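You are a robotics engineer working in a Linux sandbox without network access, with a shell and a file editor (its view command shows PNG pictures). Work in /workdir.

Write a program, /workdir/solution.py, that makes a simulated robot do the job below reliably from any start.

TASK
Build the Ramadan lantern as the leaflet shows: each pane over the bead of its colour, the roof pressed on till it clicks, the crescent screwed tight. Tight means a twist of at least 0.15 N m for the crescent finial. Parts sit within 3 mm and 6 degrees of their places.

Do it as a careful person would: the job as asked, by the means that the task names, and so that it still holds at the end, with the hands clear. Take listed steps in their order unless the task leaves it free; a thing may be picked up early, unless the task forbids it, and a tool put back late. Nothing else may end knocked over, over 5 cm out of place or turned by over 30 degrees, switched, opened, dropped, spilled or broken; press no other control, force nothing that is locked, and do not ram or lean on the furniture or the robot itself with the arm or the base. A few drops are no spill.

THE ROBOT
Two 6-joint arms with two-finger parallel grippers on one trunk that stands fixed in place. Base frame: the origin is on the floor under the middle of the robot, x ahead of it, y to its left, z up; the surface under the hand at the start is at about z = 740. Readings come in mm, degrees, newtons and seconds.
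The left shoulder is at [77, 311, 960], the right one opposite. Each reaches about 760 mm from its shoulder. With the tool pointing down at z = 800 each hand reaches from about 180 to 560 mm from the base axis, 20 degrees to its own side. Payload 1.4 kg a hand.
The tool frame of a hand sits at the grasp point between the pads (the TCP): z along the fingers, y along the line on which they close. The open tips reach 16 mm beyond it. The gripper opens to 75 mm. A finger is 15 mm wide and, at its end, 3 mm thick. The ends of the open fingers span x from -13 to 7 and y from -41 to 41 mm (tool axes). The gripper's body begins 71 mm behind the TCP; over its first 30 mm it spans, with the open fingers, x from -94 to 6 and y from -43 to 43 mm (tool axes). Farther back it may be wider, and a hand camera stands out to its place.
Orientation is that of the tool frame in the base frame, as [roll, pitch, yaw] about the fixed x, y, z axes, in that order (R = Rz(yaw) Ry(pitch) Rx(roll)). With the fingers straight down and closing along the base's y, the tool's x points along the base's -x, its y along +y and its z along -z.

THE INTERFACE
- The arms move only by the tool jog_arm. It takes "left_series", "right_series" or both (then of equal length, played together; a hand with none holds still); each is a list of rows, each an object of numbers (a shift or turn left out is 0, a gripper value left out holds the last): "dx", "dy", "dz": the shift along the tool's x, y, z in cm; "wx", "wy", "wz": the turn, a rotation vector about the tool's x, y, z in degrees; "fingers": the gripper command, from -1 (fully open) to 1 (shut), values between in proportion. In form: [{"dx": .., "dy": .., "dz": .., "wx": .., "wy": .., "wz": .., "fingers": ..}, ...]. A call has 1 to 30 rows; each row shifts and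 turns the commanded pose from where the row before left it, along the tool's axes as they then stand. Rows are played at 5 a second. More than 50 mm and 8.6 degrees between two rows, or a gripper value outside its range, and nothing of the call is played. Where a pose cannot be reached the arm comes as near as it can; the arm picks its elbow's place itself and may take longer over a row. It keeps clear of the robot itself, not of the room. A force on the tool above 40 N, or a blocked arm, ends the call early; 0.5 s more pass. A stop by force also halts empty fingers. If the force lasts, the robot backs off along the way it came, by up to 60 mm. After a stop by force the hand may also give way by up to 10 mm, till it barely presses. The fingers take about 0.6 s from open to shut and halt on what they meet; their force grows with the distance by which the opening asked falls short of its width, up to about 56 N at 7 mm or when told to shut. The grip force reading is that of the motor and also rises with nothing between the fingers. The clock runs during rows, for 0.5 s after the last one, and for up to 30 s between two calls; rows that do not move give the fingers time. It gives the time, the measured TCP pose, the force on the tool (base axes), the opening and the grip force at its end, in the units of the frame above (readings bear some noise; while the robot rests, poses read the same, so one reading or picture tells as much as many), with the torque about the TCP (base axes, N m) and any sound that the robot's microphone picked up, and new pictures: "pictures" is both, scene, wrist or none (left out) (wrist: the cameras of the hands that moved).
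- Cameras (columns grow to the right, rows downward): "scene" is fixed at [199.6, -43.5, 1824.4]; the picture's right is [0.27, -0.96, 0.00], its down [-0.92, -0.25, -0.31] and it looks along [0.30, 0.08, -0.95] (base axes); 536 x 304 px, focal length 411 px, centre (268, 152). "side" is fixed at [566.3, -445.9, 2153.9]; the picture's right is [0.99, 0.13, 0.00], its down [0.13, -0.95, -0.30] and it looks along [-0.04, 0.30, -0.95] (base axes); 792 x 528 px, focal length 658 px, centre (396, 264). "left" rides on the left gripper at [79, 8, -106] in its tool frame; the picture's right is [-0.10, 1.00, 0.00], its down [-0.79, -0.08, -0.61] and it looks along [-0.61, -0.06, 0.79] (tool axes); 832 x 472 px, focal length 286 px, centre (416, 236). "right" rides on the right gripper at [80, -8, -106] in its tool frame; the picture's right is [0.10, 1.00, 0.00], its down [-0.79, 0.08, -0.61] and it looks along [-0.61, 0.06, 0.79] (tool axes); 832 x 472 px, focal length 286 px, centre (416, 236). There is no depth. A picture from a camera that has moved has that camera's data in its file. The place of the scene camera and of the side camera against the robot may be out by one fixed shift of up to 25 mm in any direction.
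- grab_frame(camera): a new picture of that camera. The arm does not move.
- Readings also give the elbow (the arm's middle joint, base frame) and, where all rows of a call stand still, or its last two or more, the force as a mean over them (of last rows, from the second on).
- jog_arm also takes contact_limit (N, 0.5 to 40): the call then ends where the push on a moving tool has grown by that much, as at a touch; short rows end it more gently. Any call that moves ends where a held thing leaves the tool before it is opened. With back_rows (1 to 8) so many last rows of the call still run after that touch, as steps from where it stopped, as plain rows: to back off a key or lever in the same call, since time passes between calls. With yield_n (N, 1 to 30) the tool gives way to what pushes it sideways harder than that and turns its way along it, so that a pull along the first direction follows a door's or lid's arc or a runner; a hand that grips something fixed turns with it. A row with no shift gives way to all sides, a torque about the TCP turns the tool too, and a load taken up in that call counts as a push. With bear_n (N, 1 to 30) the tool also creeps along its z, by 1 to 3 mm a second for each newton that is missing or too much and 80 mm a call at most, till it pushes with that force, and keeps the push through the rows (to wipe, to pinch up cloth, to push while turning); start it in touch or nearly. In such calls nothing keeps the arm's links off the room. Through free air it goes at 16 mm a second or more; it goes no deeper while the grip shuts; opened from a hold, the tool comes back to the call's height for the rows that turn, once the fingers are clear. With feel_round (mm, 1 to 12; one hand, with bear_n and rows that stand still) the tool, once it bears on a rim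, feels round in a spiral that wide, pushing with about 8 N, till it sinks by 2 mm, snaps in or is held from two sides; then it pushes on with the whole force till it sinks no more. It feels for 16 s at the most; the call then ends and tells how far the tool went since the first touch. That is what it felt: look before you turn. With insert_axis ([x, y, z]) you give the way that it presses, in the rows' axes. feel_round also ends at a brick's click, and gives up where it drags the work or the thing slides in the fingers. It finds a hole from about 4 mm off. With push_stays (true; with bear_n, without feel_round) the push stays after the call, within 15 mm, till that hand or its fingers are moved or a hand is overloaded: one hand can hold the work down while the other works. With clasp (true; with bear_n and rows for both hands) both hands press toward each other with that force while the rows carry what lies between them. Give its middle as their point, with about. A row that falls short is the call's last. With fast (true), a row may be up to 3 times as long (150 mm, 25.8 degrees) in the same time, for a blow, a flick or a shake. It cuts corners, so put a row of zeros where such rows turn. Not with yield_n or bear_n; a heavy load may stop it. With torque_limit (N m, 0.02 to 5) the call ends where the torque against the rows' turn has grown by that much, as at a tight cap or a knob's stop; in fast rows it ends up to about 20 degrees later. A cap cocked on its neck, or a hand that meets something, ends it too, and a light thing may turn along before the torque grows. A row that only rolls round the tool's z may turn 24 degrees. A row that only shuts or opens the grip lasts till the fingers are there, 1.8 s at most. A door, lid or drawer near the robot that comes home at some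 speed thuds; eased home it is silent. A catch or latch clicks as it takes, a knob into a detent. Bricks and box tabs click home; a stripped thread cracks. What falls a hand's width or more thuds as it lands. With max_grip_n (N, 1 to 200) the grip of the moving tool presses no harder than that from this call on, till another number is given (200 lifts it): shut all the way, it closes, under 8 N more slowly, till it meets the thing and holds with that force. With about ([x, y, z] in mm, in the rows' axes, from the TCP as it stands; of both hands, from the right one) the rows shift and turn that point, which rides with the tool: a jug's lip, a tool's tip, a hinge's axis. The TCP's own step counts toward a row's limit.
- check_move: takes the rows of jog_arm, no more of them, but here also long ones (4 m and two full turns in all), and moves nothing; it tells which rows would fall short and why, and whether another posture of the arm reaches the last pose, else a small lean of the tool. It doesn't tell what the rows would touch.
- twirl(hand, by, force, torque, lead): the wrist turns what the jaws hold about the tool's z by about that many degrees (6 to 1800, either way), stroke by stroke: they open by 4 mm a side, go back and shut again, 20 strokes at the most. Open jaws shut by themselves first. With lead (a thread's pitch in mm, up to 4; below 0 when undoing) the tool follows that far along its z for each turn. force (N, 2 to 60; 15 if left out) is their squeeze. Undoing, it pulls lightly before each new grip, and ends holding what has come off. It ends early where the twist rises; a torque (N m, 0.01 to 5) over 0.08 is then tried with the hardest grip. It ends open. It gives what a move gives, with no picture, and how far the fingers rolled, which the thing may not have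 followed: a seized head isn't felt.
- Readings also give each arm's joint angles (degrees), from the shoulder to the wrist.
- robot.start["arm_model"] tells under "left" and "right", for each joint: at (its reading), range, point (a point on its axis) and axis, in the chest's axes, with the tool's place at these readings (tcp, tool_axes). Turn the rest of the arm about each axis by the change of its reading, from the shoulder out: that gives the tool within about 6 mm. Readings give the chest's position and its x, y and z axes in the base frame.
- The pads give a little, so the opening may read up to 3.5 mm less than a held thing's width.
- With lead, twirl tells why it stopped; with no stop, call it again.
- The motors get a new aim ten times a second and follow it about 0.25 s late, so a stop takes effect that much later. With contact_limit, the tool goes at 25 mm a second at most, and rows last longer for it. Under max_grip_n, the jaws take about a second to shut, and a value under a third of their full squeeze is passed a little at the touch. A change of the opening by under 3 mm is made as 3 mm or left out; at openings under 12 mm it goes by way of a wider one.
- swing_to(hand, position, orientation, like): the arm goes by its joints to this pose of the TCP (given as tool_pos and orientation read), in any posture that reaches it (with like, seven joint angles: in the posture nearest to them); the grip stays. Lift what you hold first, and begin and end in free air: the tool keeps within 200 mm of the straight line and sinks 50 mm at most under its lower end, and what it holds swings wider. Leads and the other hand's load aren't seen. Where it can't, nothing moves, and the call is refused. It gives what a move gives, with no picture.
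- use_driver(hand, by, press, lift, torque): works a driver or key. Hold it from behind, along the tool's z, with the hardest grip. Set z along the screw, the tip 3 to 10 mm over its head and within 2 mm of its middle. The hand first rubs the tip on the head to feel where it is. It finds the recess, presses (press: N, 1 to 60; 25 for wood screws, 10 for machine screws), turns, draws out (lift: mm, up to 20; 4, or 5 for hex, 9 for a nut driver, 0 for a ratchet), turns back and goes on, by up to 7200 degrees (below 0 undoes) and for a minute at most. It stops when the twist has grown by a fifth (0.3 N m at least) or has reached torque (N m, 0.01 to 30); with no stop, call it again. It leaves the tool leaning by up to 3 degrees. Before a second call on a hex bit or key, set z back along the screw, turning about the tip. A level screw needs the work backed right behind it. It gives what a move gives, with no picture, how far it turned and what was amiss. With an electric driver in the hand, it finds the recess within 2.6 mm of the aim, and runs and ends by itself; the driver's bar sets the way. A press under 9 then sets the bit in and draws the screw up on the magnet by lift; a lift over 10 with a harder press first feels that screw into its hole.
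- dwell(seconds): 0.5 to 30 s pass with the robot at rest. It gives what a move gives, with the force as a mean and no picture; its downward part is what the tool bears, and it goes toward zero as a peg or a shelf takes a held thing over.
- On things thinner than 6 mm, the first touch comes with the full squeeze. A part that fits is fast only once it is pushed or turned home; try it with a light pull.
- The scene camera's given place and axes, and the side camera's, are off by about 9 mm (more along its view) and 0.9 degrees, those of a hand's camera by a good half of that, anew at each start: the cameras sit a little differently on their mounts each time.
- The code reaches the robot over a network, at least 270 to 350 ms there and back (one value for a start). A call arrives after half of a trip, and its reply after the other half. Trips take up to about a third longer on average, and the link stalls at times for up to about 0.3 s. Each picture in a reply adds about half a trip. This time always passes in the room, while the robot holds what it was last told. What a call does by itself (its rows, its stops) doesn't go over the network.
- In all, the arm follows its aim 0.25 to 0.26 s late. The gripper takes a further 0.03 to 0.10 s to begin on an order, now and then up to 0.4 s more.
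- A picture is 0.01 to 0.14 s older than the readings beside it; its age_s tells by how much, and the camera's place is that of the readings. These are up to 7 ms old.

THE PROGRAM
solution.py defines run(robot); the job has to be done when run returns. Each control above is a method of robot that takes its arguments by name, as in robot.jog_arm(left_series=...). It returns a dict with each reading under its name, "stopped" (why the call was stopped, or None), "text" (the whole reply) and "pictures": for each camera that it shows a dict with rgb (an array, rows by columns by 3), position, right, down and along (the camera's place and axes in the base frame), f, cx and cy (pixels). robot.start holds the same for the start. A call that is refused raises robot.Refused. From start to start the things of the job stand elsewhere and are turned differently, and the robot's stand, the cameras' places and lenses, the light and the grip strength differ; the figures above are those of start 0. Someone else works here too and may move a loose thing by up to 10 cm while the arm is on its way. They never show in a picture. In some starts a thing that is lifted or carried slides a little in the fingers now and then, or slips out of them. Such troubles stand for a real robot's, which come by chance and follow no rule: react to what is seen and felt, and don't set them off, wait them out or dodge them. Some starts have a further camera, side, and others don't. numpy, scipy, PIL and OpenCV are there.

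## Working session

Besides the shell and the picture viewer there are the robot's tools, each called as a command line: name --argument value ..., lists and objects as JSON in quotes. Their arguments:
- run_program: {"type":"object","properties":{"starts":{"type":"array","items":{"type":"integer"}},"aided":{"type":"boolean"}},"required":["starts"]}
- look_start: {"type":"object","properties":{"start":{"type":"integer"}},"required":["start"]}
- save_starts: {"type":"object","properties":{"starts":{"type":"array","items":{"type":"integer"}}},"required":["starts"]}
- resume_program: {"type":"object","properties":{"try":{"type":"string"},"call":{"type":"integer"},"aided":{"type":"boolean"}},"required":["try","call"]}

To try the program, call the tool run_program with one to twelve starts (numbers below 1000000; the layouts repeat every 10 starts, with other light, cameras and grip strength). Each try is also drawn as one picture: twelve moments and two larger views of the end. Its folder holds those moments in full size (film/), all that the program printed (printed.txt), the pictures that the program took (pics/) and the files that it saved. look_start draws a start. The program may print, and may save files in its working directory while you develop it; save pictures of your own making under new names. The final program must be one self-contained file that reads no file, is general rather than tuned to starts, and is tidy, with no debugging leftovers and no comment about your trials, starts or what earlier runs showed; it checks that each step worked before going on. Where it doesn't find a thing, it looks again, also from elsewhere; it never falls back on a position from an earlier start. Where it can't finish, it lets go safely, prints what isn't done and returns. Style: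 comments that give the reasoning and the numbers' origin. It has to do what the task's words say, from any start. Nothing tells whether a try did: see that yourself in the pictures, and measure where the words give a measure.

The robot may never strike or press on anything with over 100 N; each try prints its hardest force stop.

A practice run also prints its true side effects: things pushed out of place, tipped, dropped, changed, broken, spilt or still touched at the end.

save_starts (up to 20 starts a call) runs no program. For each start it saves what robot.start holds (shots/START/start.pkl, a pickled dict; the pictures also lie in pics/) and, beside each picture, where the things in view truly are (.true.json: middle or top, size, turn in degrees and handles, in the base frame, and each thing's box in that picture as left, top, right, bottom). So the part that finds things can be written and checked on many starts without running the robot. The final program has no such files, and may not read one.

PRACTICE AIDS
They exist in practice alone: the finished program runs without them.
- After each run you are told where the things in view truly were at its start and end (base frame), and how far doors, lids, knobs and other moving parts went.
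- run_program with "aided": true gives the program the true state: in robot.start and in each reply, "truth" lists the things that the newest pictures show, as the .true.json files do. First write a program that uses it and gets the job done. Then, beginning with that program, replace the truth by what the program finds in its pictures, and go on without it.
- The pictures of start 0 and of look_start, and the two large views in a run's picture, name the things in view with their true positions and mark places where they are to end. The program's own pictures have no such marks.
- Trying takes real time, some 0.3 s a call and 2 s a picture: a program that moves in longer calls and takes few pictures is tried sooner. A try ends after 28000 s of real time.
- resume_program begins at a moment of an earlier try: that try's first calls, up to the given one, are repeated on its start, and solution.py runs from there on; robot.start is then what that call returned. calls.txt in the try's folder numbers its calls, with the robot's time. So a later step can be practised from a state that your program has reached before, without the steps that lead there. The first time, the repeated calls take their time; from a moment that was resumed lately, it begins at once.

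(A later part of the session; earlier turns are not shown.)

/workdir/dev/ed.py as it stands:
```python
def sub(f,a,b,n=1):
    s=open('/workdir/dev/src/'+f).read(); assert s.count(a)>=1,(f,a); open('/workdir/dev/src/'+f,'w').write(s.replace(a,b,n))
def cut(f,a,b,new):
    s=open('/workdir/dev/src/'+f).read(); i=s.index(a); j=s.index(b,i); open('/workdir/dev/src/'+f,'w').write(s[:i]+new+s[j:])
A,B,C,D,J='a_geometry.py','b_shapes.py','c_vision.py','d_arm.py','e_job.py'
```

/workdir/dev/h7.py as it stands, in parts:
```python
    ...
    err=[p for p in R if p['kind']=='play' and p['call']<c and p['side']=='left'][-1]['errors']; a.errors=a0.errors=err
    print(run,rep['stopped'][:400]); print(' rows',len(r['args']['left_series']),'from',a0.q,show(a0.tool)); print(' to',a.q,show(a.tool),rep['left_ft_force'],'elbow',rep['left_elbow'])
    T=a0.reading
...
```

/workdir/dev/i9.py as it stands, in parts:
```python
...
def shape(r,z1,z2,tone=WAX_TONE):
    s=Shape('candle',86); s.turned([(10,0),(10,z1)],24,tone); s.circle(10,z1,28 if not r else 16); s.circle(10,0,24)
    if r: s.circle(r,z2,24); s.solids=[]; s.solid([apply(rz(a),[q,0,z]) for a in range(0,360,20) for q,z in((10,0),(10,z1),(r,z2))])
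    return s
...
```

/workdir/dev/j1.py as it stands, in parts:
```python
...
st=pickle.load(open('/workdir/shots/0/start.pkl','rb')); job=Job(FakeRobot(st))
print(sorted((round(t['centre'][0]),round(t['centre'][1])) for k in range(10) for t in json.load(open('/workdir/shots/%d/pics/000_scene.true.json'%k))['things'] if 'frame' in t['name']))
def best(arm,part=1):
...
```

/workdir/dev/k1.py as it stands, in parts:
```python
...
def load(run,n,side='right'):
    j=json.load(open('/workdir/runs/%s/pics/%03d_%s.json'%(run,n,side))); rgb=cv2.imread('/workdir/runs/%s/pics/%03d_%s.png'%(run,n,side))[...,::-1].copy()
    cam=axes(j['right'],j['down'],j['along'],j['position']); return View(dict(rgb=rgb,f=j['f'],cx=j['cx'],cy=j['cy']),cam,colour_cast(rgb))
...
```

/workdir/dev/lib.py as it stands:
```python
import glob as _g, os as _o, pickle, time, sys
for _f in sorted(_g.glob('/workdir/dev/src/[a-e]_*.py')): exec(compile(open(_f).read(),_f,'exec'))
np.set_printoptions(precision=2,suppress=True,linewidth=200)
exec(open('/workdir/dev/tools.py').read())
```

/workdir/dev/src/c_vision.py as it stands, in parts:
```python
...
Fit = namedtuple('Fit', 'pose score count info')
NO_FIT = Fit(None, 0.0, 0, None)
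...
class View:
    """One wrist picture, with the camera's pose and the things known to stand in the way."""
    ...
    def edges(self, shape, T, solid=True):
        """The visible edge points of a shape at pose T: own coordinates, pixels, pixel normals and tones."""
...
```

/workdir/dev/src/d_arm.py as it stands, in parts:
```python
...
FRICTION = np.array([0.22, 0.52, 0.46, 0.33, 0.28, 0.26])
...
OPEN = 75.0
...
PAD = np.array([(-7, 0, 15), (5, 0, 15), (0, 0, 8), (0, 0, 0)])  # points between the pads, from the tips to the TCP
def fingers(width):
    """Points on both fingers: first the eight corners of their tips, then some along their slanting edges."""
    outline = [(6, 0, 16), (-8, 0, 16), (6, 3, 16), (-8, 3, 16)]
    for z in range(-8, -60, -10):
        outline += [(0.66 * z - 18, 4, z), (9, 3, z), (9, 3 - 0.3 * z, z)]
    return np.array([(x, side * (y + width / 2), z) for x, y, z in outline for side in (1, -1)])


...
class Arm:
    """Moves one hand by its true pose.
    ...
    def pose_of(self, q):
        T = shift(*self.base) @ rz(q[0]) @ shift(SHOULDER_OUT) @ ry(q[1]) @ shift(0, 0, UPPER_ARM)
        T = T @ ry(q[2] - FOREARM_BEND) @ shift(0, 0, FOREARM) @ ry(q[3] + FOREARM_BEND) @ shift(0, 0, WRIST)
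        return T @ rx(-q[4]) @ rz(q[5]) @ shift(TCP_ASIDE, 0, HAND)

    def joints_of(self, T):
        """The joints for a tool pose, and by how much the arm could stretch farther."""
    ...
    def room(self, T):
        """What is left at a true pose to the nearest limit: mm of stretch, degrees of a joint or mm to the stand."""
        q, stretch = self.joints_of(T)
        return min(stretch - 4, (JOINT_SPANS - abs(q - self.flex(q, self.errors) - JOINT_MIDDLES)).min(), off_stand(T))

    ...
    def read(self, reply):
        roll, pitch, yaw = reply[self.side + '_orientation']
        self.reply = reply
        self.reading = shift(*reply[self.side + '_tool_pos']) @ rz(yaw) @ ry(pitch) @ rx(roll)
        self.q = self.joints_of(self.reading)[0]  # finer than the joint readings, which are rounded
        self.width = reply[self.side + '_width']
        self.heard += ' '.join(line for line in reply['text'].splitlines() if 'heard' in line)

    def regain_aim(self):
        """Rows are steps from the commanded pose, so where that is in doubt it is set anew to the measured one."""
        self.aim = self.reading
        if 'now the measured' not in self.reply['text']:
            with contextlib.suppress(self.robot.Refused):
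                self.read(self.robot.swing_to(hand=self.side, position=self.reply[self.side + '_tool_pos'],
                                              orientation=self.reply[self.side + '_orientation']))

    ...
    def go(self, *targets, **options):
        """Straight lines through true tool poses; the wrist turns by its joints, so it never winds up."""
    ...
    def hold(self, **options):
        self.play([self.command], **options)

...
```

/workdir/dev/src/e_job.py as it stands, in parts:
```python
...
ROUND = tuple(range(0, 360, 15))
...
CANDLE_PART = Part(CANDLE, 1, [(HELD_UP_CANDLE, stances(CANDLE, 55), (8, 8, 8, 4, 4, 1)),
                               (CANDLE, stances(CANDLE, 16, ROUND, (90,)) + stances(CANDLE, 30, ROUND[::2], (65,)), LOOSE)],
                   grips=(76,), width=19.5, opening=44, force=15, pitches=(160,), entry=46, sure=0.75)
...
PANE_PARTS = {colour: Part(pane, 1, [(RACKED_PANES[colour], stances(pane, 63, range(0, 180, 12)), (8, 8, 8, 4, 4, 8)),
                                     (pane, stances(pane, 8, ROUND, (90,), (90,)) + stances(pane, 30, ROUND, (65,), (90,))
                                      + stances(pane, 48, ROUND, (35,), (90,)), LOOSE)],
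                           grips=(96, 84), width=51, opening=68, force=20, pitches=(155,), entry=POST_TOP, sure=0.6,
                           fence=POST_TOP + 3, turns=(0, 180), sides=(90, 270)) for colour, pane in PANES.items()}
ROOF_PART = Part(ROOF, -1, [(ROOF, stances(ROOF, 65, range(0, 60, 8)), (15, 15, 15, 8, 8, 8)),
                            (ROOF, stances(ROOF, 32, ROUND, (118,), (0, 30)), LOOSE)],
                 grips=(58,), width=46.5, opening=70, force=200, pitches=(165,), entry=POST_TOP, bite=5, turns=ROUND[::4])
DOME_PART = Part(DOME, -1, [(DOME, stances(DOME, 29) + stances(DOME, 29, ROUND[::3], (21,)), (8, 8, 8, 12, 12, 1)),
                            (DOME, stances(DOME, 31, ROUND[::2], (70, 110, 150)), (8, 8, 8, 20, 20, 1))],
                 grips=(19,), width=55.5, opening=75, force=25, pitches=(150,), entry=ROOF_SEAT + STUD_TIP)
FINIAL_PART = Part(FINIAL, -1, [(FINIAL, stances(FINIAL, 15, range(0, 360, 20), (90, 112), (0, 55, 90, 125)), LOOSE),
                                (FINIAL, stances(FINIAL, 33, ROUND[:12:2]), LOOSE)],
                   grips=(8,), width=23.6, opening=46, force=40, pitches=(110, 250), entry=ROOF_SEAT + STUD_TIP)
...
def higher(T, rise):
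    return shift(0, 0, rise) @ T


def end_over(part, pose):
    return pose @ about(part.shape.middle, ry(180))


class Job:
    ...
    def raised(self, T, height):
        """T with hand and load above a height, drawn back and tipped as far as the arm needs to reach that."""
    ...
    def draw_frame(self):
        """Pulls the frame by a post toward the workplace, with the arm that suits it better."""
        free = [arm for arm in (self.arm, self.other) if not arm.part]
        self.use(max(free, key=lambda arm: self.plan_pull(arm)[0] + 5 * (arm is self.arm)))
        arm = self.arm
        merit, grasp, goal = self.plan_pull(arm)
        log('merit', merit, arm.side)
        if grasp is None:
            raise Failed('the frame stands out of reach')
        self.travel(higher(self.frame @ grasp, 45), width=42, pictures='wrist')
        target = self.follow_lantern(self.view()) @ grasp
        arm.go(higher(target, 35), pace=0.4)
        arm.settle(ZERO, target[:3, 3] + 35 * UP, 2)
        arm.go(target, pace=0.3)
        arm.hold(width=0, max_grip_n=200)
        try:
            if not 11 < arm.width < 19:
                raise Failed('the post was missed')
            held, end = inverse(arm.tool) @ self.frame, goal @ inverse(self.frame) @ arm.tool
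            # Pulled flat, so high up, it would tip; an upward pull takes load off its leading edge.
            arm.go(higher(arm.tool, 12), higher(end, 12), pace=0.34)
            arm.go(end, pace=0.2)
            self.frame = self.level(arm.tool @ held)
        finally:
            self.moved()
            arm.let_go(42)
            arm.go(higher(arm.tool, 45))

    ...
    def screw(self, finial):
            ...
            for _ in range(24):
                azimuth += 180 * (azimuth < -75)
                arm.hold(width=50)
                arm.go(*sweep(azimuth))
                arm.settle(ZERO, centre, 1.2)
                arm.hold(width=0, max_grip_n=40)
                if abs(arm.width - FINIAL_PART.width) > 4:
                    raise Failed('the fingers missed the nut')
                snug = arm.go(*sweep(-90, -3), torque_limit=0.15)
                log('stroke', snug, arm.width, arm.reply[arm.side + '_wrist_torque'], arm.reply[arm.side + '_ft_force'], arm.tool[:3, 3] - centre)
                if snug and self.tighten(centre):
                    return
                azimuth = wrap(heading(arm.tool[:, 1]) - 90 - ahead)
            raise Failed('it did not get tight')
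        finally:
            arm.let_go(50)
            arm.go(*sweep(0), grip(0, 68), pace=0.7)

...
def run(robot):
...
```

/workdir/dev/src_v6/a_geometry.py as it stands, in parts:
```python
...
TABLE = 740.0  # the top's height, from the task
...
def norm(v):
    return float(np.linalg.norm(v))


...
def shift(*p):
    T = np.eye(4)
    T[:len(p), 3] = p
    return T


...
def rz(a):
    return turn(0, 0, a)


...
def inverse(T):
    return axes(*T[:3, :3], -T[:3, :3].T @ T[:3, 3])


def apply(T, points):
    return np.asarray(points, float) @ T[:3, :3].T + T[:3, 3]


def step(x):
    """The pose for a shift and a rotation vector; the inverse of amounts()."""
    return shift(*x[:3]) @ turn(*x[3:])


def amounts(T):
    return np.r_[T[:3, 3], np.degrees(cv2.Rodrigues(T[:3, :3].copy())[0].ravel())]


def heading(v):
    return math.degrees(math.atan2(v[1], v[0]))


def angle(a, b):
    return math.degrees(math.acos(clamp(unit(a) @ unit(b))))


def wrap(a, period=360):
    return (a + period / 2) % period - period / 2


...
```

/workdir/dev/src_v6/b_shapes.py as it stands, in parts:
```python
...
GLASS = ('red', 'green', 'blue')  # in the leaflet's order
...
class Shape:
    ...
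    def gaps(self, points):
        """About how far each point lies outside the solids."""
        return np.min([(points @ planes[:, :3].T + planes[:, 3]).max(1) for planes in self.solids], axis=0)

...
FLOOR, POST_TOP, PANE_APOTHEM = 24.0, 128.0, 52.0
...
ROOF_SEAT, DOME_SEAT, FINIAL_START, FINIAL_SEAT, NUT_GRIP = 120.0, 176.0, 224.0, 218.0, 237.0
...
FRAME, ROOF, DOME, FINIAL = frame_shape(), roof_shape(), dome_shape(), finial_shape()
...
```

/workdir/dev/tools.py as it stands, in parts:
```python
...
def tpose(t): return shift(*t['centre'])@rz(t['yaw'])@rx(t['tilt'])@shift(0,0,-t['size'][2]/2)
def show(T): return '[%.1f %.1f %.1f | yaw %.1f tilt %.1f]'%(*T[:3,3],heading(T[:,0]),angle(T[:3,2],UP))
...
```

run_program --starts '[153,3000,3001,3002,3003,3004,3007,4005,4006,4007,4008,4009]' --aided true

```text
start 153: the program ran to its end; ended at 110 s after 40 calls; force stops 0; side effects: none; picture: runs/035_start153/film.png
truly, at the start (base frame, mm): lantern frame middle [564.0, -31.0, 804.0], turned -11.0 degrees; tall wax candle middle [406.0, 275.0, 795.0], turned -80.0 degrees; red pane middle [470.0, 286.0, 803.0], turned -80.0 degrees; green pane middle [457.0, 361.0, 803.0], turned -80.0 degrees; blue pane middle [483.0, 212.0, 803.0], turned -80.0 degrees; red pane middle [529.0, 374.0, 803.0], turned -80.0 degrees; green pane middle [555.0, 224.0, 803.0], turned -80.0 degrees; blue pane middle [542.0, 299.0, 803.0], turned -80.0 degrees; copper dome middle [515.0, -321.0, 773.0], turned -173.0 degrees; lantern roof middle [401.0, -477.0, 803.0], turned -64.0 degrees; crescent finial middle [378.0, -323.0, 753.0], turned 56.0 degrees; pane board middle [475.0, 287.0, 756.0], turned -80.0 degrees; roof board middle [485.0,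 -346.0, 746.0], turned -84.0 degrees
truly, at the end (base frame, mm): lantern frame middle [315.0, 29.0, 804.0], turned -17.0 degrees; tall wax candle middle [406.0, 275.0, 795.0], turned -80.0 degrees; red pane middle [470.0, 286.0, 803.0], turned -80.0 degrees; green pane middle [457.0, 361.0, 803.0], turned -80.0 degrees; blue pane middle [483.0, 212.0, 803.0], turned -80.0 degrees; red pane middle [529.0, 374.0, 803.0], turned -80.0 degrees; green pane middle [555.0, 224.0, 803.0], turned -80.0 degrees; blue pane middle [542.0, 299.0, 803.0], turned -80.0 degrees; copper dome middle [515.0, -321.0, 773.0], turned -173.0 degrees; lantern roof middle [401.0, -477.0, 803.0], turned -64.0 degrees; crescent finial middle [378.0, -323.0, 753.0], turned 56.0 degrees; pane board middle [475.0, 287.0, 756.0], turned -80.0 degrees; roof board middle [485.0, -346.0, 746.0], turned -84.0 degrees; large halva tin middle [825.0, 410.0, 785.0], turned -90.0 degrees
  File "solution.py", line 1449, in take
    held = self.reach_down(part, pose, target)
  File "solution.py", line 1467, in reach_down
    for aside in (0, 5, -5) * low:
                 ~~~~~~~~~~~^~~~~
TypeError: can't multiply sequence by non-int of type 'numpy.bool'

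start 3000: the program ran to its end; ended at 108 s after 40 calls; force stops 0; side effects: none; picture: runs/035_start3000/film.png
truly, at the start (base frame, mm): lantern frame middle [550.0, 26.0, 804.0], turned -114.0 degrees; tall wax candle middle [460.0, 317.0, 795.0], turned -82.0 degrees; red pane middle [524.0, 326.0, 803.0], turned -82.0 degrees; green pane middle [513.0, 402.0, 803.0], turned -82.0 degrees; blue pane middle [535.0, 251.0, 803.0], turned -82.0 degrees; red pane middle [585.0, 412.0, 803.0], turned -82.0 degrees; green pane middle [607.0, 262.0, 803.0], turned -82.0 degrees; blue pane middle [596.0, 337.0, 803.0], turned -82.0 degrees; copper dome middle [562.0, -397.0, 773.0], turned 117.0 degrees; lantern roof middle [512.0, -251.0, 808.0], turned -111.0 degrees; crescent finial middle [427.0, -448.0, 749.0], turned 22.0 degrees; roof board middle [493.0, -281.0, 746.0], turned -77.0 degrees; pane board middle [529.0, 327.0, 756.0], turned -82.0 degrees
truly, at the end (base frame, mm): lantern frame middle [316.0, 31.0, 804.0], turned -137.0 degrees; tall wax candle middle [460.0, 317.0, 795.0], turned -82.0 degrees; red pane middle [524.0, 326.0, 803.0], turned -82.0 degrees; green pane middle [513.0, 402.0, 803.0], turned -82.0 degrees; blue pane middle [535.0, 251.0, 803.0], turned -82.0 degrees; red pane middle [585.0, 412.0, 803.0], turned -82.0 degrees; green pane middle [607.0, 262.0, 803.0], turned -82.0 degrees; blue pane middle [596.0, 337.0, 803.0], turned -82.0 degrees; copper dome middle [562.0, -397.0, 773.0], turned 117.0 degrees; lantern roof middle [512.0, -251.0, 808.0], turned -111.0 degrees; crescent finial middle [427.0, -448.0, 749.0], turned 22.0 degrees; pane board middle [529.0, 327.0, 756.0], turned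 -82.0 degrees; roof board middle [493.0, -281.0, 746.0], turned -77.0 degrees; large halva tin middle [875.0, 460.0, 785.0], turned -90.0 degrees
  File "solution.py", line 1449, in take
    held = self.reach_down(part, pose, target)
  File "solution.py", line 1467, in reach_down
    for aside in (0, 5, -5) * low:
                 ~~~~~~~~~~~^~~~~
TypeError: can't multiply sequence by non-int of type 'numpy.bool'

start 3001: the program ran to its end; ended at 114 s after 47 calls; force stops 0; side effects: none; picture: runs/035_start3001/film.png
truly, at the start (base frame, mm): lantern frame middle [557.0, 27.0, 804.0], turned 81.0 degrees; tall wax candle middle [405.0, 374.0, 795.0], turned -91.0 degrees; red pane middle [470.0, 373.0, 803.0], turned -91.0 degrees; green pane middle [471.0, 449.0, 803.0], turned -91.0 degrees; blue pane middle [469.0, 297.0, 803.0], turned -91.0 degrees; red pane middle [544.0, 448.0, 803.0], turned -91.0 degrees; green pane middle [542.0, 296.0, 803.0], turned -91.0 degrees; blue pane middle [543.0, 372.0, 803.0], turned -91.0 degrees; copper dome middle [504.0, -382.0, 768.0], turned 42.0 degrees; lantern roof middle [492.0, -185.0, 808.0], turned -87.0 degrees; crescent finial middle [432.0, -379.0, 756.0], turned 9.0 degrees; pane board middle [475.0, 373.0, 756.0], turned -91.0 degrees; roof board middle [495.0, -237.0, 746.0], turned -87.0 degrees
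truly, at the end (base frame, mm): lantern frame middle [290.0, 3.0, 804.0], turned 98.0 degrees; tall wax candle middle [405.0, 374.0, 795.0], turned -91.0 degrees; red pane middle [470.0, 373.0, 803.0], turned -91.0 degrees; green pane middle [471.0, 449.0, 803.0], turned -91.0 degrees; blue pane middle [469.0, 297.0, 803.0], turned -91.0 degrees; red pane middle [544.0, 448.0, 803.0], turned -91.0 degrees; green pane middle [542.0, 296.0, 803.0], turned -91.0 degrees; blue pane middle [543.0, 372.0, 803.0], turned -91.0 degrees; copper dome middle [504.0, -382.0, 768.0], turned 42.0 degrees; lantern roof middle [492.0, -185.0, 808.0], turned -87.0 degrees; crescent finial middle [432.0, -379.0, 756.0], turned 9.0 degrees; pane board middle [475.0, 373.0, 756.0], turned -91.0 degrees; roof board middle [495.0, -237.0, 746.0], turned -87.0 degrees; large halva tin middle [825.0, 510.0, 785.0], turned -90.0 degrees
  File "solution.py", line 1449, in take
    held = self.reach_down(part, pose, target)
  File "solution.py", line 1467, in reach_down
    for aside in (0, 5, -5) * low:
                 ~~~~~~~~~~~^~~~~
TypeError: can't multiply sequence by non-int of type 'numpy.bool'

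start 3002: the program ran to its end; ended at 98 s after 35 calls; force stops 0; side effects: none; picture: runs/035_start3002/film.png
truly, at the start (base frame, mm): lantern frame middle [526.0, -15.0, 804.0], turned 114.0 degrees; tall wax candle middle [459.0, 324.0, 795.0], turned -84.0 degrees; red pane middle [524.0, 330.0, 803.0], turned -84.0 degrees; green pane middle [516.0, 406.0, 803.0], turned -84.0 degrees; blue pane middle [531.0, 255.0, 803.0], turned -84.0 degrees; red pane middle [588.0, 413.0, 803.0], turned -84.0 degrees; green pane middle [604.0, 262.0, 803.0], turned -84.0 degrees; blue pane middle [596.0, 338.0, 803.0], turned -84.0 degrees; copper dome middle [436.0, -422.0, 768.0], turned -24.0 degrees; lantern roof middle [486.0, -247.0, 808.0], turned 139.0 degrees; crescent finial middle [510.0, -383.0, 761.0], turned -16.0 degrees; roof board middle [535.0, -300.0, 746.0], turned -90.0 degrees; pane board middle [529.0, 331.0, 756.0], turned -84.0 degrees
truly, at the end (base frame, mm): lantern frame middle [322.0, 2.0, 804.0], turned 98.0 degrees; tall wax candle middle [459.0, 324.0, 795.0], turned -84.0 degrees; red pane middle [524.0, 330.0, 803.0], turned -84.0 degrees; green pane middle [516.0, 406.0, 803.0], turned -84.0 degrees; blue pane middle [531.0, 255.0, 803.0], turned -84.0 degrees; red pane middle [588.0, 413.0, 803.0], turned -84.0 degrees; green pane middle [604.0, 262.0, 803.0], turned -84.0 degrees; blue pane middle [596.0, 338.0, 803.0], turned -84.0 degrees; copper dome middle [436.0, -422.0, 768.0], turned -24.0 degrees; lantern roof middle [486.0, -247.0, 808.0], turned 139.0 degrees; crescent finial middle [510.0, -383.0, 761.0], turned -16.0 degrees; pane board middle [529.0, 331.0, 756.0], turned -84.0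 degrees; roof board middle [535.0, -300.0, 746.0], turned -90.0 degrees; lantern leaflet middle [839.0, 105.0, 873.0], turned -95.0 degrees; large halva tin middle [875.0, 460.0, 785.0], turned -90.0 degrees
  File "solution.py", line 1449, in take
    held = self.reach_down(part, pose, target)
  File "solution.py", line 1467, in reach_down
    for aside in (0, 5, -5) * low:
                 ~~~~~~~~~~~^~~~~
TypeError: can't multiply sequence by non-int of type 'numpy.bool'

start 3003: the program ran to its end; ended at 109 s after 38 calls; force stops 0; side effects: none; picture: runs/035_start3003/film.png
truly, at the start (base frame, mm): lantern frame middle [564.0, -31.0, 804.0], turned -11.0 degrees; tall wax candle middle [406.0, 275.0, 795.0], turned -80.0 degrees; red pane middle [470.0, 286.0, 803.0], turned -80.0 degrees; green pane middle [457.0, 361.0, 803.0], turned -80.0 degrees; blue pane middle [483.0, 212.0, 803.0], turned -80.0 degrees; red pane middle [529.0, 374.0, 803.0], turned -80.0 degrees; green pane middle [555.0, 224.0, 803.0], turned -80.0 degrees; blue pane middle [542.0, 299.0, 803.0], turned -80.0 degrees; copper dome middle [515.0, -321.0, 773.0], turned -173.0 degrees; lantern roof middle [401.0, -477.0, 803.0], turned -64.0 degrees; crescent finial middle [378.0, -323.0, 753.0], turned 56.0 degrees; pane board middle [475.0, 287.0, 756.0], turned -80.0 degrees; roof board middle [485.0, -346.0, 746.0], turned -84.0 degrees
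truly, at the end (base frame, mm): lantern frame middle [319.0, 29.0, 804.0], turned -16.0 degrees; tall wax candle middle [406.0, 275.0, 795.0], turned -80.0 degrees; red pane middle [470.0, 286.0, 803.0], turned -80.0 degrees; green pane middle [457.0, 361.0, 803.0], turned -80.0 degrees; blue pane middle [483.0, 212.0, 803.0], turned -80.0 degrees; red pane middle [529.0, 374.0, 803.0], turned -80.0 degrees; green pane middle [555.0, 224.0, 803.0], turned -80.0 degrees; blue pane middle [542.0, 299.0, 803.0], turned -80.0 degrees; copper dome middle [515.0, -321.0, 773.0], turned -173.0 degrees; lantern roof middle [401.0, -477.0, 803.0], turned -64.0 degrees; crescent finial middle [378.0, -323.0, 753.0], turned 56.0 degrees; pane board middle [475.0, 287.0, 756.0], turned -80.0 degrees; roof board middle [485.0, -346.0, 746.0], turned -84.0 degrees; large halva tin middle [825.0, 410.0, 785.0], turned -90.0 degrees
  File "solution.py", line 1449, in take
    held = self.reach_down(part, pose, target)
  File "solution.py", line 1467, in reach_down
    for aside in (0, 5, -5) * low:
                 ~~~~~~~~~~~^~~~~
TypeError: can't multiply sequence by non-int of type 'numpy.bool'

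start 3004: the program ran to its end; ended at 103 s after 40 calls; force stops 0; side effects: none; picture: runs/035_start3004/film.png
truly, at the start (base frame, mm): lantern frame middle [516.0, -16.0, 804.0], turned 88.0 degrees; tall wax candle middle [412.0, 324.0, 795.0], turned -85.0 degrees; red pane middle [477.0, 330.0, 803.0], turned -85.0 degrees; green pane middle [470.0, 406.0, 803.0], turned -85.0 degrees; blue pane middle [483.0, 254.0, 803.0], turned -85.0 degrees; red pane middle [543.0, 412.0, 803.0], turned -85.0 degrees; green pane middle [556.0, 261.0, 803.0], turned -85.0 degrees; blue pane middle [549.0, 336.0, 803.0], turned -85.0 degrees; copper dome middle [518.0, -421.0, 773.0], turned -132.0 degrees; lantern roof middle [396.0, -270.0, 808.0], turned -59.0 degrees; crescent finial middle [384.0, -438.0, 749.0], turned -109.0 degrees; pane board middle [482.0, 331.0, 756.0], turned -85.0 degrees; roof board middle [485.0, -300.0, 746.0], turned -90.0 degrees
truly, at the end (base frame, mm): lantern frame middle [318.0, 10.0, 804.0], turned 97.0 degrees; tall wax candle middle [412.0, 324.0, 795.0], turned -85.0 degrees; red pane middle [477.0, 330.0, 803.0], turned -85.0 degrees; green pane middle [470.0, 406.0, 803.0], turned -85.0 degrees; blue pane middle [483.0, 254.0, 803.0], turned -85.0 degrees; red pane middle [543.0, 412.0, 803.0], turned -85.0 degrees; green pane middle [556.0, 261.0, 803.0], turned -85.0 degrees; blue pane middle [549.0, 336.0, 803.0], turned -85.0 degrees; copper dome middle [518.0, -421.0, 773.0], turned -132.0 degrees; lantern roof middle [396.0, -270.0, 808.0], turned -59.0 degrees; crescent finial middle [384.0, -438.0, 749.0], turned -109.0 degrees; pane board middle [482.0, 331.0, 756.0], turned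 -85.0 degrees; roof board middle [485.0, -300.0, 746.0], turned -90.0 degrees; large halva tin middle [825.0, 460.0, 785.0], turned -90.0 degrees; lantern leaflet middle [791.0, 80.0, 873.0], turned -86.0 degrees
  File "solution.py", line 1449, in take
    held = self.reach_down(part, pose, target)
  File "solution.py", line 1467, in reach_down
    for aside in (0, 5, -5) * low:
                 ~~~~~~~~~~~^~~~~
TypeError: can't multiply sequence by non-int of type 'numpy.bool'

start 3007: the program ran to its end; ended at 107 s after 37 calls; force stops 0; side effects: none; picture: runs/035_start3007/film.png
truly, at the start (base frame, mm): lantern frame middle [420.0, -155.0, 804.0], turned 116.0 degrees; tall wax candle middle [412.0, 203.0, 795.0], turned -86.0 degrees; red pane middle [477.0, 208.0, 803.0], turned -86.0 degrees; green pane middle [472.0, 284.0, 803.0], turned -86.0 degrees; blue pane middle [483.0, 132.0, 803.0], turned -86.0 degrees; red pane middle [545.0, 289.0, 803.0], turned -86.0 degrees; green pane middle [555.0, 137.0, 803.0], turned -86.0 degrees; blue pane middle [550.0, 213.0, 803.0], turned -86.0 degrees; copper dome middle [504.0, -575.0, 773.0], turned 171.0 degrees; lantern roof middle [505.0, -422.0, 808.0], turned -101.0 degrees; crescent finial middle [410.0, -515.0, 761.0], turned -166.0 degrees; pane board middle [482.0, 208.0, 756.0], turned -86.0 degrees; roof board middle [496.0, -473.0, 746.0], turned -101.0 degrees
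truly, at the end (base frame, mm): lantern frame middle [302.0, 0.0, 804.0], turned 101.0 degrees; tall wax candle middle [412.0, 203.0, 795.0], turned -86.0 degrees; red pane middle [477.0, 208.0, 803.0], turned -86.0 degrees; green pane middle [472.0, 284.0, 803.0], turned -86.0 degrees; blue pane middle [483.0, 132.0, 803.0], turned -86.0 degrees; red pane middle [545.0, 289.0, 803.0], turned -86.0 degrees; green pane middle [555.0, 137.0, 803.0], turned -86.0 degrees; blue pane middle [550.0, 213.0, 803.0], turned -86.0 degrees; copper dome middle [504.0, -575.0, 773.0], turned 171.0 degrees; lantern roof middle [505.0, -422.0, 808.0], turned -101.0 degrees; crescent finial middle [410.0, -515.0, 761.0], turned -166.0 degrees; pane board middle [482.0, 208.0, 756.0], turned -86.0 degrees; roof board middle [496.0, -473.0, 746.0], turned -101.0 degrees; large halva tin middle [825.0, 310.0, 785.0], turned -90.0 degrees
  File "solution.py", line 1449, in take
    held = self.reach_down(part, pose, target)
  File "solution.py", line 1467, in reach_down
    for aside in (0, 5, -5) * low:
                 ~~~~~~~~~~~^~~~~
TypeError: can't multiply sequence by non-int of type 'numpy.bool'

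start 4005: the program ran to its end; ended at 117 s after 45 calls; force stops 0; side effects: none; picture: runs/035_start4005/film.png
truly, at the start (base frame, mm): lantern frame middle [521.0, -134.0, 804.0], turned -140.0 degrees; tall wax candle middle [452.0, 175.0, 795.0], turned -91.0 degrees; red pane middle [517.0, 174.0, 803.0], turned -91.0 degrees; green pane middle [518.0, 250.0, 803.0], turned -91.0 degrees; blue pane middle [516.0, 98.0, 803.0], turned -91.0 degrees; red pane middle [591.0, 249.0, 803.0], turned -91.0 degrees; green pane middle [589.0, 97.0, 803.0], turned -91.0 degrees; blue pane middle [590.0, 173.0, 803.0], turned -91.0 degrees; copper dome middle [596.0, -596.0, 768.0], turned 47.0 degrees; lantern roof middle [465.0, -392.0, 808.0], turned 127.0 degrees; crescent finial middle [426.0, -553.0, 749.0], turned -10.0 degrees; roof board middle [535.0, -450.0, 746.0], turned -90.0 degrees; pane board middle [522.0, 174.0, 756.0], turned -91.0 degrees
truly, at the end (base frame, mm): lantern frame middle [332.0, 9.0, 804.0], turned -142.0 degrees; tall wax candle middle [452.0, 175.0, 795.0], turned -91.0 degrees; red pane middle [517.0, 174.0, 803.0], turned -91.0 degrees; green pane middle [518.0, 250.0, 803.0], turned -91.0 degrees; blue pane middle [516.0, 98.0, 803.0], turned -91.0 degrees; red pane middle [591.0, 249.0, 803.0], turned -91.0 degrees; green pane middle [589.0, 97.0, 803.0], turned -91.0 degrees; blue pane middle [590.0, 173.0, 803.0], turned -91.0 degrees; copper dome middle [596.0, -596.0, 768.0], turned 47.0 degrees; lantern roof middle [465.0, -392.0, 808.0], turned 127.0 degrees; crescent finial middle [426.0, -553.0, 749.0], turned -10.0 degrees; pane board middle [522.0, 174.0, 756.0], turned -91.0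 degrees; roof board middle [535.0, -450.0, 746.0], turned -90.0 degrees; large halva tin middle [875.0, 310.0, 785.0], turned -90.0 degrees
  File "solution.py", line 1449, in take
    held = self.reach_down(part, pose, target)
  File "solution.py", line 1467, in reach_down
    for aside in (0, 5, -5) * low:
                 ~~~~~~~~~~~^~~~~
TypeError: can't multiply sequence by non-int of type 'numpy.bool'

start 4006: the program ran to its end; ended at 116 s after 43 calls; force stops 0; side effects: none; picture: runs/035_start4006/film.png
truly, at the start (base frame, mm): lantern frame middle [557.0, 13.0, 804.0], turned -72.0 degrees; tall wax candle middle [408.0, 305.0, 795.0], turned -94.0 degrees; red pane middle [473.0, 300.0, 803.0], turned -94.0 degrees; green pane middle [479.0, 376.0, 803.0], turned -94.0 degrees; blue pane middle [467.0, 224.0, 803.0], turned -94.0 degrees; red pane middle [552.0, 370.0, 803.0], turned -94.0 degrees; green pane middle [540.0, 218.0, 803.0], turned -94.0 degrees; blue pane middle [546.0, 294.0, 803.0], turned -94.0 degrees; copper dome middle [530.0, -418.0, 773.0], turned -118.0 degrees; lantern roof middle [393.0, -300.0, 807.0], turned -121.0 degrees; crescent finial middle [415.0, -485.0, 753.0], turned -129.0 degrees; pane board middle [478.0, 299.0, 756.0], turned -94.0 degrees; roof board middle [489.0, -359.0, 746.0], turned -97.0 degrees
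truly, at the end (base frame, mm): lantern frame middle [313.0, 28.0, 804.0], turned -77.0 degrees; tall wax candle middle [408.0, 305.0, 795.0], turned -94.0 degrees; red pane middle [473.0, 300.0, 803.0], turned -94.0 degrees; green pane middle [479.0, 376.0, 803.0], turned -94.0 degrees; blue pane middle [467.0, 224.0, 803.0], turned -94.0 degrees; red pane middle [552.0, 370.0, 803.0], turned -94.0 degrees; green pane middle [540.0, 218.0, 803.0], turned -94.0 degrees; blue pane middle [546.0, 294.0, 803.0], turned -94.0 degrees; copper dome middle [530.0, -418.0, 773.0], turned -118.0 degrees; lantern roof middle [393.0, -300.0, 807.0], turned -121.0 degrees; crescent finial middle [415.0, -485.0, 753.0], turned -129.0 degrees; pane board middle [478.0, 299.0, 756.0], turned -94.0 degrees; roof board middle [489.0, -359.0, 746.0], turned -97.0 degrees; large halva tin middle [825.0, 410.0, 785.0], turned -90.0 degrees
  File "solution.py", line 1449, in take
    held = self.reach_down(part, pose, target)
  File "solution.py", line 1467, in reach_down
    for aside in (0, 5, -5) * low:
                 ~~~~~~~~~~~^~~~~
TypeError: can't multiply sequence by non-int of type 'numpy.bool'

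start 4007: the program ran to its end; ended at 111 s after 41 calls; force stops 0; side effects: none; picture: runs/035_start4007/film.png
truly, at the start (base frame, mm): lantern frame middle [420.0, -155.0, 804.0], turned 116.0 degrees; tall wax candle middle [412.0, 203.0, 795.0], turned -86.0 degrees; red pane middle [477.0, 208.0, 803.0], turned -86.0 degrees; green pane middle [472.0, 284.0, 803.0], turned -86.0 degrees; blue pane middle [483.0, 132.0, 803.0], turned -86.0 degrees; red pane middle [545.0, 289.0, 803.0], turned -86.0 degrees; green pane middle [555.0, 137.0, 803.0], turned -86.0 degrees; blue pane middle [550.0, 213.0, 803.0], turned -86.0 degrees; copper dome middle [504.0, -575.0, 773.0], turned 171.0 degrees; lantern roof middle [505.0, -422.0, 808.0], turned -101.0 degrees; crescent finial middle [410.0, -515.0, 761.0], turned -166.0 degrees; pane board middle [482.0, 208.0, 756.0], turned -86.0 degrees; roof board middle [496.0, -473.0, 746.0], turned -101.0 degrees
truly, at the end (base frame, mm): lantern frame middle [302.0, 0.0, 804.0], turned 100.0 degrees; tall wax candle middle [412.0, 203.0, 795.0], turned -86.0 degrees; red pane middle [477.0, 208.0, 803.0], turned -86.0 degrees; green pane middle [472.0, 284.0, 803.0], turned -86.0 degrees; blue pane middle [483.0, 132.0, 803.0], turned -86.0 degrees; red pane middle [545.0, 289.0, 803.0], turned -86.0 degrees; green pane middle [555.0, 137.0, 803.0], turned -86.0 degrees; blue pane middle [550.0, 213.0, 803.0], turned -86.0 degrees; copper dome middle [504.0, -575.0, 773.0], turned 171.0 degrees; lantern roof middle [505.0, -422.0, 808.0], turned -101.0 degrees; crescent finial middle [410.0, -515.0, 761.0], turned -166.0 degrees; pane board middle [482.0, 208.0, 756.0], turned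 -86.0 degrees; roof board middle [496.0, -473.0, 746.0], turned -101.0 degrees; large halva tin middle [825.0, 310.0, 785.0], turned -90.0 degrees
  File "solution.py", line 1449, in take
    held = self.reach_down(part, pose, target)
  File "solution.py", line 1467, in reach_down
    for aside in (0, 5, -5) * low:
                 ~~~~~~~~~~~^~~~~
TypeError: can't multiply sequence by non-int of type 'numpy.bool'

start 4008: the program ran to its end; ended at 98 s after 34 calls; force stops 0; side effects: none; picture: runs/035_start4008/film.png
truly, at the start (base frame, mm): lantern frame middle [464.0, -145.0, 804.0], turned 147.0 degrees; tall wax candle middle [406.0, 188.0, 795.0], turned -85.0 degrees; red pane middle [471.0, 194.0, 803.0], turned -85.0 degrees; green pane middle [464.0, 269.0, 803.0], turned -85.0 degrees; blue pane middle [478.0, 118.0, 803.0], turned -85.0 degrees; red pane middle [537.0, 276.0, 803.0], turned -85.0 degrees; green pane middle [550.0, 124.0, 803.0], turned -85.0 degrees; blue pane middle [544.0, 200.0, 803.0], turned -85.0 degrees; copper dome middle [549.0, -572.0, 773.0], turned 25.0 degrees; lantern roof middle [436.0, -395.0, 808.0], turned 145.0 degrees; crescent finial middle [576.0, -412.0, 753.0], turned -105.0 degrees; pane board middle [476.0, 194.0, 756.0], turned -85.0 degrees; roof board middle [482.0, -452.0, 746.0], turned -95.0 degrees
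truly, at the end (base frame, mm): lantern frame middle [299.0, 8.0, 804.0], turned 158.0 degrees; tall wax candle middle [406.0, 188.0, 795.0], turned -85.0 degrees; red pane middle [471.0, 194.0, 803.0], turned -85.0 degrees; green pane middle [464.0, 269.0, 803.0], turned -85.0 degrees; blue pane middle [478.0, 118.0, 803.0], turned -85.0 degrees; red pane middle [537.0, 276.0, 803.0], turned -85.0 degrees; green pane middle [550.0, 124.0, 803.0], turned -85.0 degrees; blue pane middle [544.0, 200.0, 803.0], turned -85.0 degrees; copper dome middle [549.0, -572.0, 773.0], turned 25.0 degrees; lantern roof middle [436.0, -395.0, 808.0], turned 145.0 degrees; crescent finial middle [576.0, -412.0, 753.0], turned -105.0 degrees; pane board middle [476.0, 194.0, 756.0], turned -85.0 degrees; roof board middle [482.0, -452.0, 746.0], turned -95.0 degrees; large halva tin middle [825.0, 310.0, 785.0], turned -90.0 degrees
  File "solution.py", line 1449, in take
    held = self.reach_down(part, pose, target)
  File "solution.py", line 1467, in reach_down
    for aside in (0, 5, -5) * low:
                 ~~~~~~~~~~~^~~~~
TypeError: can't multiply sequence by non-int of type 'numpy.bool'

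start 4009: the program ran to its end; ended at 93 s after 35 calls; force stops 0; side effects: none; picture: runs/035_start4009/film.png
truly, at the start (base frame, mm): lantern frame middle [527.0, -68.0, 804.0], turned 47.0 degrees; tall wax candle middle [411.0, 290.0, 795.0], turned -81.0 degrees; red pane middle [476.0, 300.0, 803.0], turned -81.0 degrees; green pane middle [464.0, 375.0, 803.0], turned -81.0 degrees; blue pane middle [488.0, 225.0, 803.0], turned -81.0 degrees; red pane middle [536.0, 387.0, 803.0], turned -81.0 degrees; green pane middle [560.0, 237.0, 803.0], turned -81.0 degrees; blue pane middle [548.0, 312.0, 803.0], turned -81.0 degrees; copper dome middle [508.0, -488.0, 768.0], turned 89.0 degrees; lantern roof middle [517.0, -289.0, 808.0], turned -174.0 degrees; crescent finial middle [408.0, -404.0, 757.0], turned -56.0 degrees; pane board middle [481.0, 301.0, 756.0], turned -81.0 degrees; roof board middle [501.0, -339.0, 746.0], turned -94.0 degrees
truly, at the end (base frame, mm): lantern frame middle [311.0, 16.0, 804.0], turned 39.0 degrees; tall wax candle middle [411.0, 290.0, 795.0], turned -81.0 degrees; red pane middle [476.0, 300.0, 803.0], turned -81.0 degrees; green pane middle [464.0, 375.0, 803.0], turned -81.0 degrees; blue pane middle [488.0, 225.0, 803.0], turned -81.0 degrees; red pane middle [536.0, 387.0, 803.0], turned -81.0 degrees; green pane middle [560.0, 237.0, 803.0], turned -81.0 degrees; blue pane middle [548.0, 312.0, 803.0], turned -81.0 degrees; copper dome middle [508.0, -488.0, 768.0], turned 89.0 degrees; lantern roof middle [517.0, -289.0, 808.0], turned -174.0 degrees; crescent finial middle [408.0, -404.0, 757.0], turned -56.0 degrees; pane board middle [481.0, 301.0, 756.0], turned -81.0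 degrees; roof board middle [501.0, -339.0, 746.0], turned -94.0 degrees; large halva tin middle [825.0, 410.0, 785.0], turned -90.0 degrees
  File "solution.py", line 1449, in take
    held = self.reach_down(part, pose, target)
  File "solution.py", line 1467, in reach_down
    for aside in (0, 5, -5) * low:
                 ~~~~~~~~~~~^~~~~
TypeError: can't multiply sequence by non-int of type 'numpy.bool'
```

```bash
cd /workdir/dev; python - <<'EOF'
from ed import *
sub(J,"        for aside in (0, 5, -5) * low:\n            if short > 5:","        for aside in (0, 5, -5):\n            if low and short > 5:")
EOF
cat > mock.py <<'EOF'
# mock.py seed drops...: the job on an ideal robot with ideal vision (smoke test of planning and recovery)
from lib import *
import json
seed=int(sys.argv[1]); DROPS={n:1 for n in sys.argv[2:] if n[0]!='-'}; rng=np.random.default_rng(seed); VERB='-v' in sys.argv
if not VERB: log=lambda *a: None
PARTS={p.shape.name:p for p in (CANDLE_PART,ROOF_PART,DOME_PART,FINIAL_PART,*PANE_PARTS.values())}
W=[]
for t in json.load(open('/workdir/shots/%d/pics/000_scene.true.json'%(200+seed%10)))['things']:
    n=[k for k in (*PARTS,'frame') if k in t['name'] and 'board' not in t['name']]
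    if n: W.append(dict(name=n[0],T=tpose(t)))
FR=[o for o in W if o['name']=='frame'][0]; FR['T']=shift(*FR['T'][:2,3],TABLE)@rz(heading(FR['T'][:,0]))
for n,p in PARTS.items():
    if not any(o['name']==n for o in W): W.append(dict(name=n,T=shift(480,300*p.side)@p.rests[0][1][0]))
def settle_on_table(o,T):
    o['T']=higher(T,TABLE-apply(T,PARTS[o['name']].shape.marks[:,0])[:,2].min())
def fall(o):
    p=PARTS[o['name']]; m=apply(o['T'],p.shape.middle); S=p.rests[1][1] if p is not FINIAL_PART else p.rests[0][1]
    if p.fence or p is CANDLE_PART: S=[T for T in S if abs(T[2,2])<.1]
    while True:
        xy=m[:2]+rng.normal(0,35,2)
        if norm(xy-FR['T'][:2,3])>140 and xy[0]>215 and all(norm(xy-q['T'][:2,3])>70 for q in W if q is not o): break
        m[:2]=xy if xy[0]>215 else m[:2]
    settle_on_table(o,shift(*xy)@S[rng.integers(len(S))]); print('fell',o['name'],show(o['T']))
class Mock:
    class Refused(Exception): pass
    def __init__(s):
        s.start=pickle.load(open('/workdir/shots/%d/start.pkl'%(200+seed%10),'rb')); s.a={k:Arm(s,k) for k in ('left','right')}; s.held={}; s.n=0; s.strokes=0
        for a in s.a.values(): a.w=75
    def reply(s,stopped=None,text=''):
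        r=dict(s.start); r.update(stopped=stopped,text=text+(' now the measured' if stopped else '')); s.n+=1; NCALL[0]=s.n
        for k,a in s.a.items():
            T=a.pose_of(a.q); r[k+'_tool_pos']=T[:3,3]; r[k+'_width']=a.w; r[k+'_wrist_torque']=[0,0,.4]
            r[k+'_orientation']=[math.degrees(math.atan2(T[2,1],T[2,2])),-math.degrees(math.asin(T[2,0])),heading(T[:,0])]
            if stopped: a.aim=T
        return r
    def jog_arm(s,**k):
        side='left' if 'left_series' in k else 'right'; a=s.a[side]; text=''; assert 0<len(k[side+'_series'])<=30
        for row in k[side+'_series']:
            x=np.array([row[n] for n in ('dx','dy','dz','wx','wy','wz')])*[10,10,10,1,1,1]; assert norm(x[:3])<50 and norm(x[3:])<8.6,x
            a.aim=a.aim@step(x); c=a.joints_of(a.aim)[0]; q=np.clip(a.q,c-FRICTION,c+FRICTION); T=a.pose_of(q); o,H=s.held.get(side,(None,None))
            if a.room(T)<-4: print('  room',round(a.room(T)),q)
            low=apply(T,fingers(a.w))[:,2].min() if o is None or o is FR else min(apply(T,fingers(a.w))[:,2].min(),apply(T@H,PARTS[o['name']].shape.marks[:,0])[:,2].min()+1)
            if o and o['name']=='roof' and (T@H)[2,3]<TABLE+ROOF_SEAT-2 and norm((T@H-FR['T'])[:2,3])<9: text='heard: snap'; continue
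            if low>TABLE-.5 or T[2,3]>a.pose_of(a.q)[2,3]: a.q=q
            T=a.pose_of(a.q)
            if o and o is not FR and not o.get('on'): o['T']=T@H
            if o is FR:
                new=shift(*(T@H)[:2,3],TABLE)@rz(heading((T@H)[:,0]))
                for b in W:
                    if b.get('on'): b['T']=new@inverse(FR['T'])@b['T']
                FR['T']=new
            if 'fingers' in row:
                w=(1-row['fingers'])*OPEN/2
                if o and w>a.w: s.release(side)
                if w<1 and not o:
                    near=[b for b in W if (FRAME if b is FR else PARTS[b['name']].shape).gaps(apply(inverse(b['T'])@T,PAD)).min()<4 and k.get('max_grip_n')]
                    near=[b for b in near if b is not FR] or near
                    if near: s.held[side]=(near[0],inverse(T)@near[0]['T']); a.w=15 if near[0] is FR else PARTS[near[0]['name']].width
                if side not in s.held: a.w=w
        if 'torque_limit' in k:
            s.strokes+=1
            if s.strokes>2: s.held[side][0]['T'][2,3]=TABLE+FINIAL_SEAT; return s.reply('the amount asked')
        return s.reply(text=text)
    def release(s,side):
        o,_=s.held.pop(side)
        if o is FR or o.get('on'): return
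        p=PARTS[o['name']]; L=inverse(FR['T'])@o['T']
        z={'candle':FLOOR,'roof':ROOF_SEAT,'dome':DOME_SEAT,'finial':FINIAL_START}.get(o['name'],FLOOR)
        if abs(norm(L[:2,3])-(52 if p.fence else 0))<6 and L[2,2]>.97 and L[2,3]<p.entry: o['T'][2,3]=TABLE+z; o['on']=True; print('seated',o['name'],'from',round(L[2,3]-z),'calls',s.n)
        elif apply(o['T'],p.shape.marks[:,0])[:,2].min()<TABLE+15: settle_on_table(o,o['T']); print('laid',o['name'],show(o['T']))
        else: fall(o)
    def dwell(s,seconds): return s.reply()
    def swing_to(s,**k): return s.reply()
    def grab_frame(s,camera): return s.reply()
def init(v,picture,camera,cast=None):
    v.rgb=picture['rgb']; v.f=picture['f']; v.centre=np.array([415.5,235.5]); v.camera=camera; v.blockers=[]; v.tones=np.zeros((472,832,3),np.float32); v.paints=np.zeros((6,472,832),bool)
def like(o,guess):
    if o is FR: return min((o['T']@rz(a) for a in ROUND[::4]),key=lambda T:angle(T[:3,0],guess[:3,0]))
    p=PARTS[o['name']]; Ts=[o['T']]+[end_over(p,o['T'])]*bool(p.fence)
    return min((T@rz(a) for T in Ts for a in (range(0,360,3) if p.turns is ROUND else p.turns)),key=lambda T:norm(amounts(inverse(guess)@T)[3:]))
def fit(v,shape,guess,spread=4.,*a,**k):
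    if shape.name=='hand': return Fit(v.camera@inverse(R.a['left' if v.camera[1,3]>150 else 'right'].mount),.9,100,None)
    near=[o for o in W if o['name']==shape.name.replace('wick','candle') and norm(apply(o['T'],shape.middle)-apply(guess,shape.middle))<35 and abs(o['T'][:3,2]@guess[:3,2])>.8]
    if near and not PARTS.get(shape.name,ROOF_PART).fence: near=[o for o in near if o['T'][:3,2]@guess[:3,2]>0]
    T=like(near[0],guess) if near else guess; n=len(v.edges(shape,T)[0])
    return Fit(T,.9 if near else .3,n,10*np.eye(6)) if n>=12 else NO_FIT
def search(v,shape,stances,around,radius,keep=8):
    return [o['T'] for o in W if o['name']==shape.name and (o is FR or not o.get('on')) and norm(apply(o['T'],shape.middle)[:2]-around[:2])<radius+45 and min(angle(S[:3,2],o['T'][:3,2]) for S in stances)<35]
def share(v,shape,T):
    return float(round(wrap(heading((inverse(FR['T'])@T)[:,0]))/60)%3==GLASS.index(shape.name[:-5])) if 'bead' in shape.name else 1.
View.__init__=init; View.fit=fit; View.search=search; View.share=share; View.colours=lambda v,s,T: np.ones(5)
colour_cast=lambda rgb:(0,0); Arm.calibrate=lambda arm,*a: arm.sightings.append(0)
h0=Job.hover
def hover(job,part,seat):
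    n=part.shape.name
    if DROPS.get(n) or DROPS.get(n.split()[0]):
        DROPS[n]=DROPS[n.split()[0]]=0; arm=job.arm; f=rng.uniform(0,.62); over=job.frame@seat; H=TABLE+max(130,job.top)+18; a=job.raised(arm.tool,H)
        arm.go(a,job.raised(shift(*(f*(over-a)[:2,3]))@a,H)); R.release(arm.side); R.a[arm.side].w=0; arm.hold()
    return h0(job,part,seat)
Job.hover=hover
R=Mock(); t=time.time(); run(R); print('time',round(time.time()-t),'calls',R.n,'on',sum(bool(o.get('on')) for o in W))
EOF
python mock.py 3 2>&1 | tail -30
```

```text
#390 aside -148.26 [61.07 66.11 20.  ]
#390 aside -40.8 [  8.23 -64.48  20.  ]
#391 held 0.9 172 True [-0.   -0.06  0.    0.    0.    0.  ]
#391 lantern 0.0 0 
#392 held 0.9 172 True [-0.   -0.06  0.    0.    0.    0.  ]
#392 lantern 0.9 79 [303.0 18.0 740.0 | yaw -20.0 tilt 0.0]
roof: the lantern is not where it was; trying again
#394 turn 1.25 0
#395 held 0.9 172 True [-0.   -0.06  0.    0.    0.    0.  ]
#395 aside -148.26 [61.07 66.11 20.  ]
#395 aside -40.8 [  8.23 -64.48  20.  ]
#396 held 0.9 172 True [-0.   -0.06  0.    0.    0.    0.  ]
#396 lantern 0.0 0 
#397 held 0.9 172 True [-0.   -0.06 -0.    0.    0.    0.  ]
#397 lantern 0.9 79 [303.0 18.0 740.0 | yaw -20.0 tilt 0.0]
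roof: the lantern is not where it was; trying again
#399 turn 1.25 0
#400 held 0.9 172 True [-0.   -0.06  0.    0.    0.    0.  ]
#400 aside -148.26 [61.07 66.11 20.  ]
#400 aside -40.8 [  8.23 -64.48  20.  ]
#401 held 0.9 172 True [-0.   -0.06  0.    0.    0.    0.  ]
#401 lantern 0.0 0 
#402 held 0.9 172 True [-0.   -0.06  0.    0.    0.    0.  ]
#402 lantern 0.9 79 [303.0 18.0 740.0 | yaw -20.0 tilt 0.0]
roof: the lantern is not where it was; trying again
Stopped at the roof: it could not be put in its place. Not done: roof, dome, crescent, screwing.
#405 held 0.9 172 True [-0.   -0.06 -0.    0.    0.    0.  ]
#405 aside -19.16 [278.3 398.9 805.7 | yaw 83.5 tilt 119.2]
laid roof [280.3 398.1 805.1 | yaw 90.8 tilt 120.8]
time 25 calls 421 on 7
```

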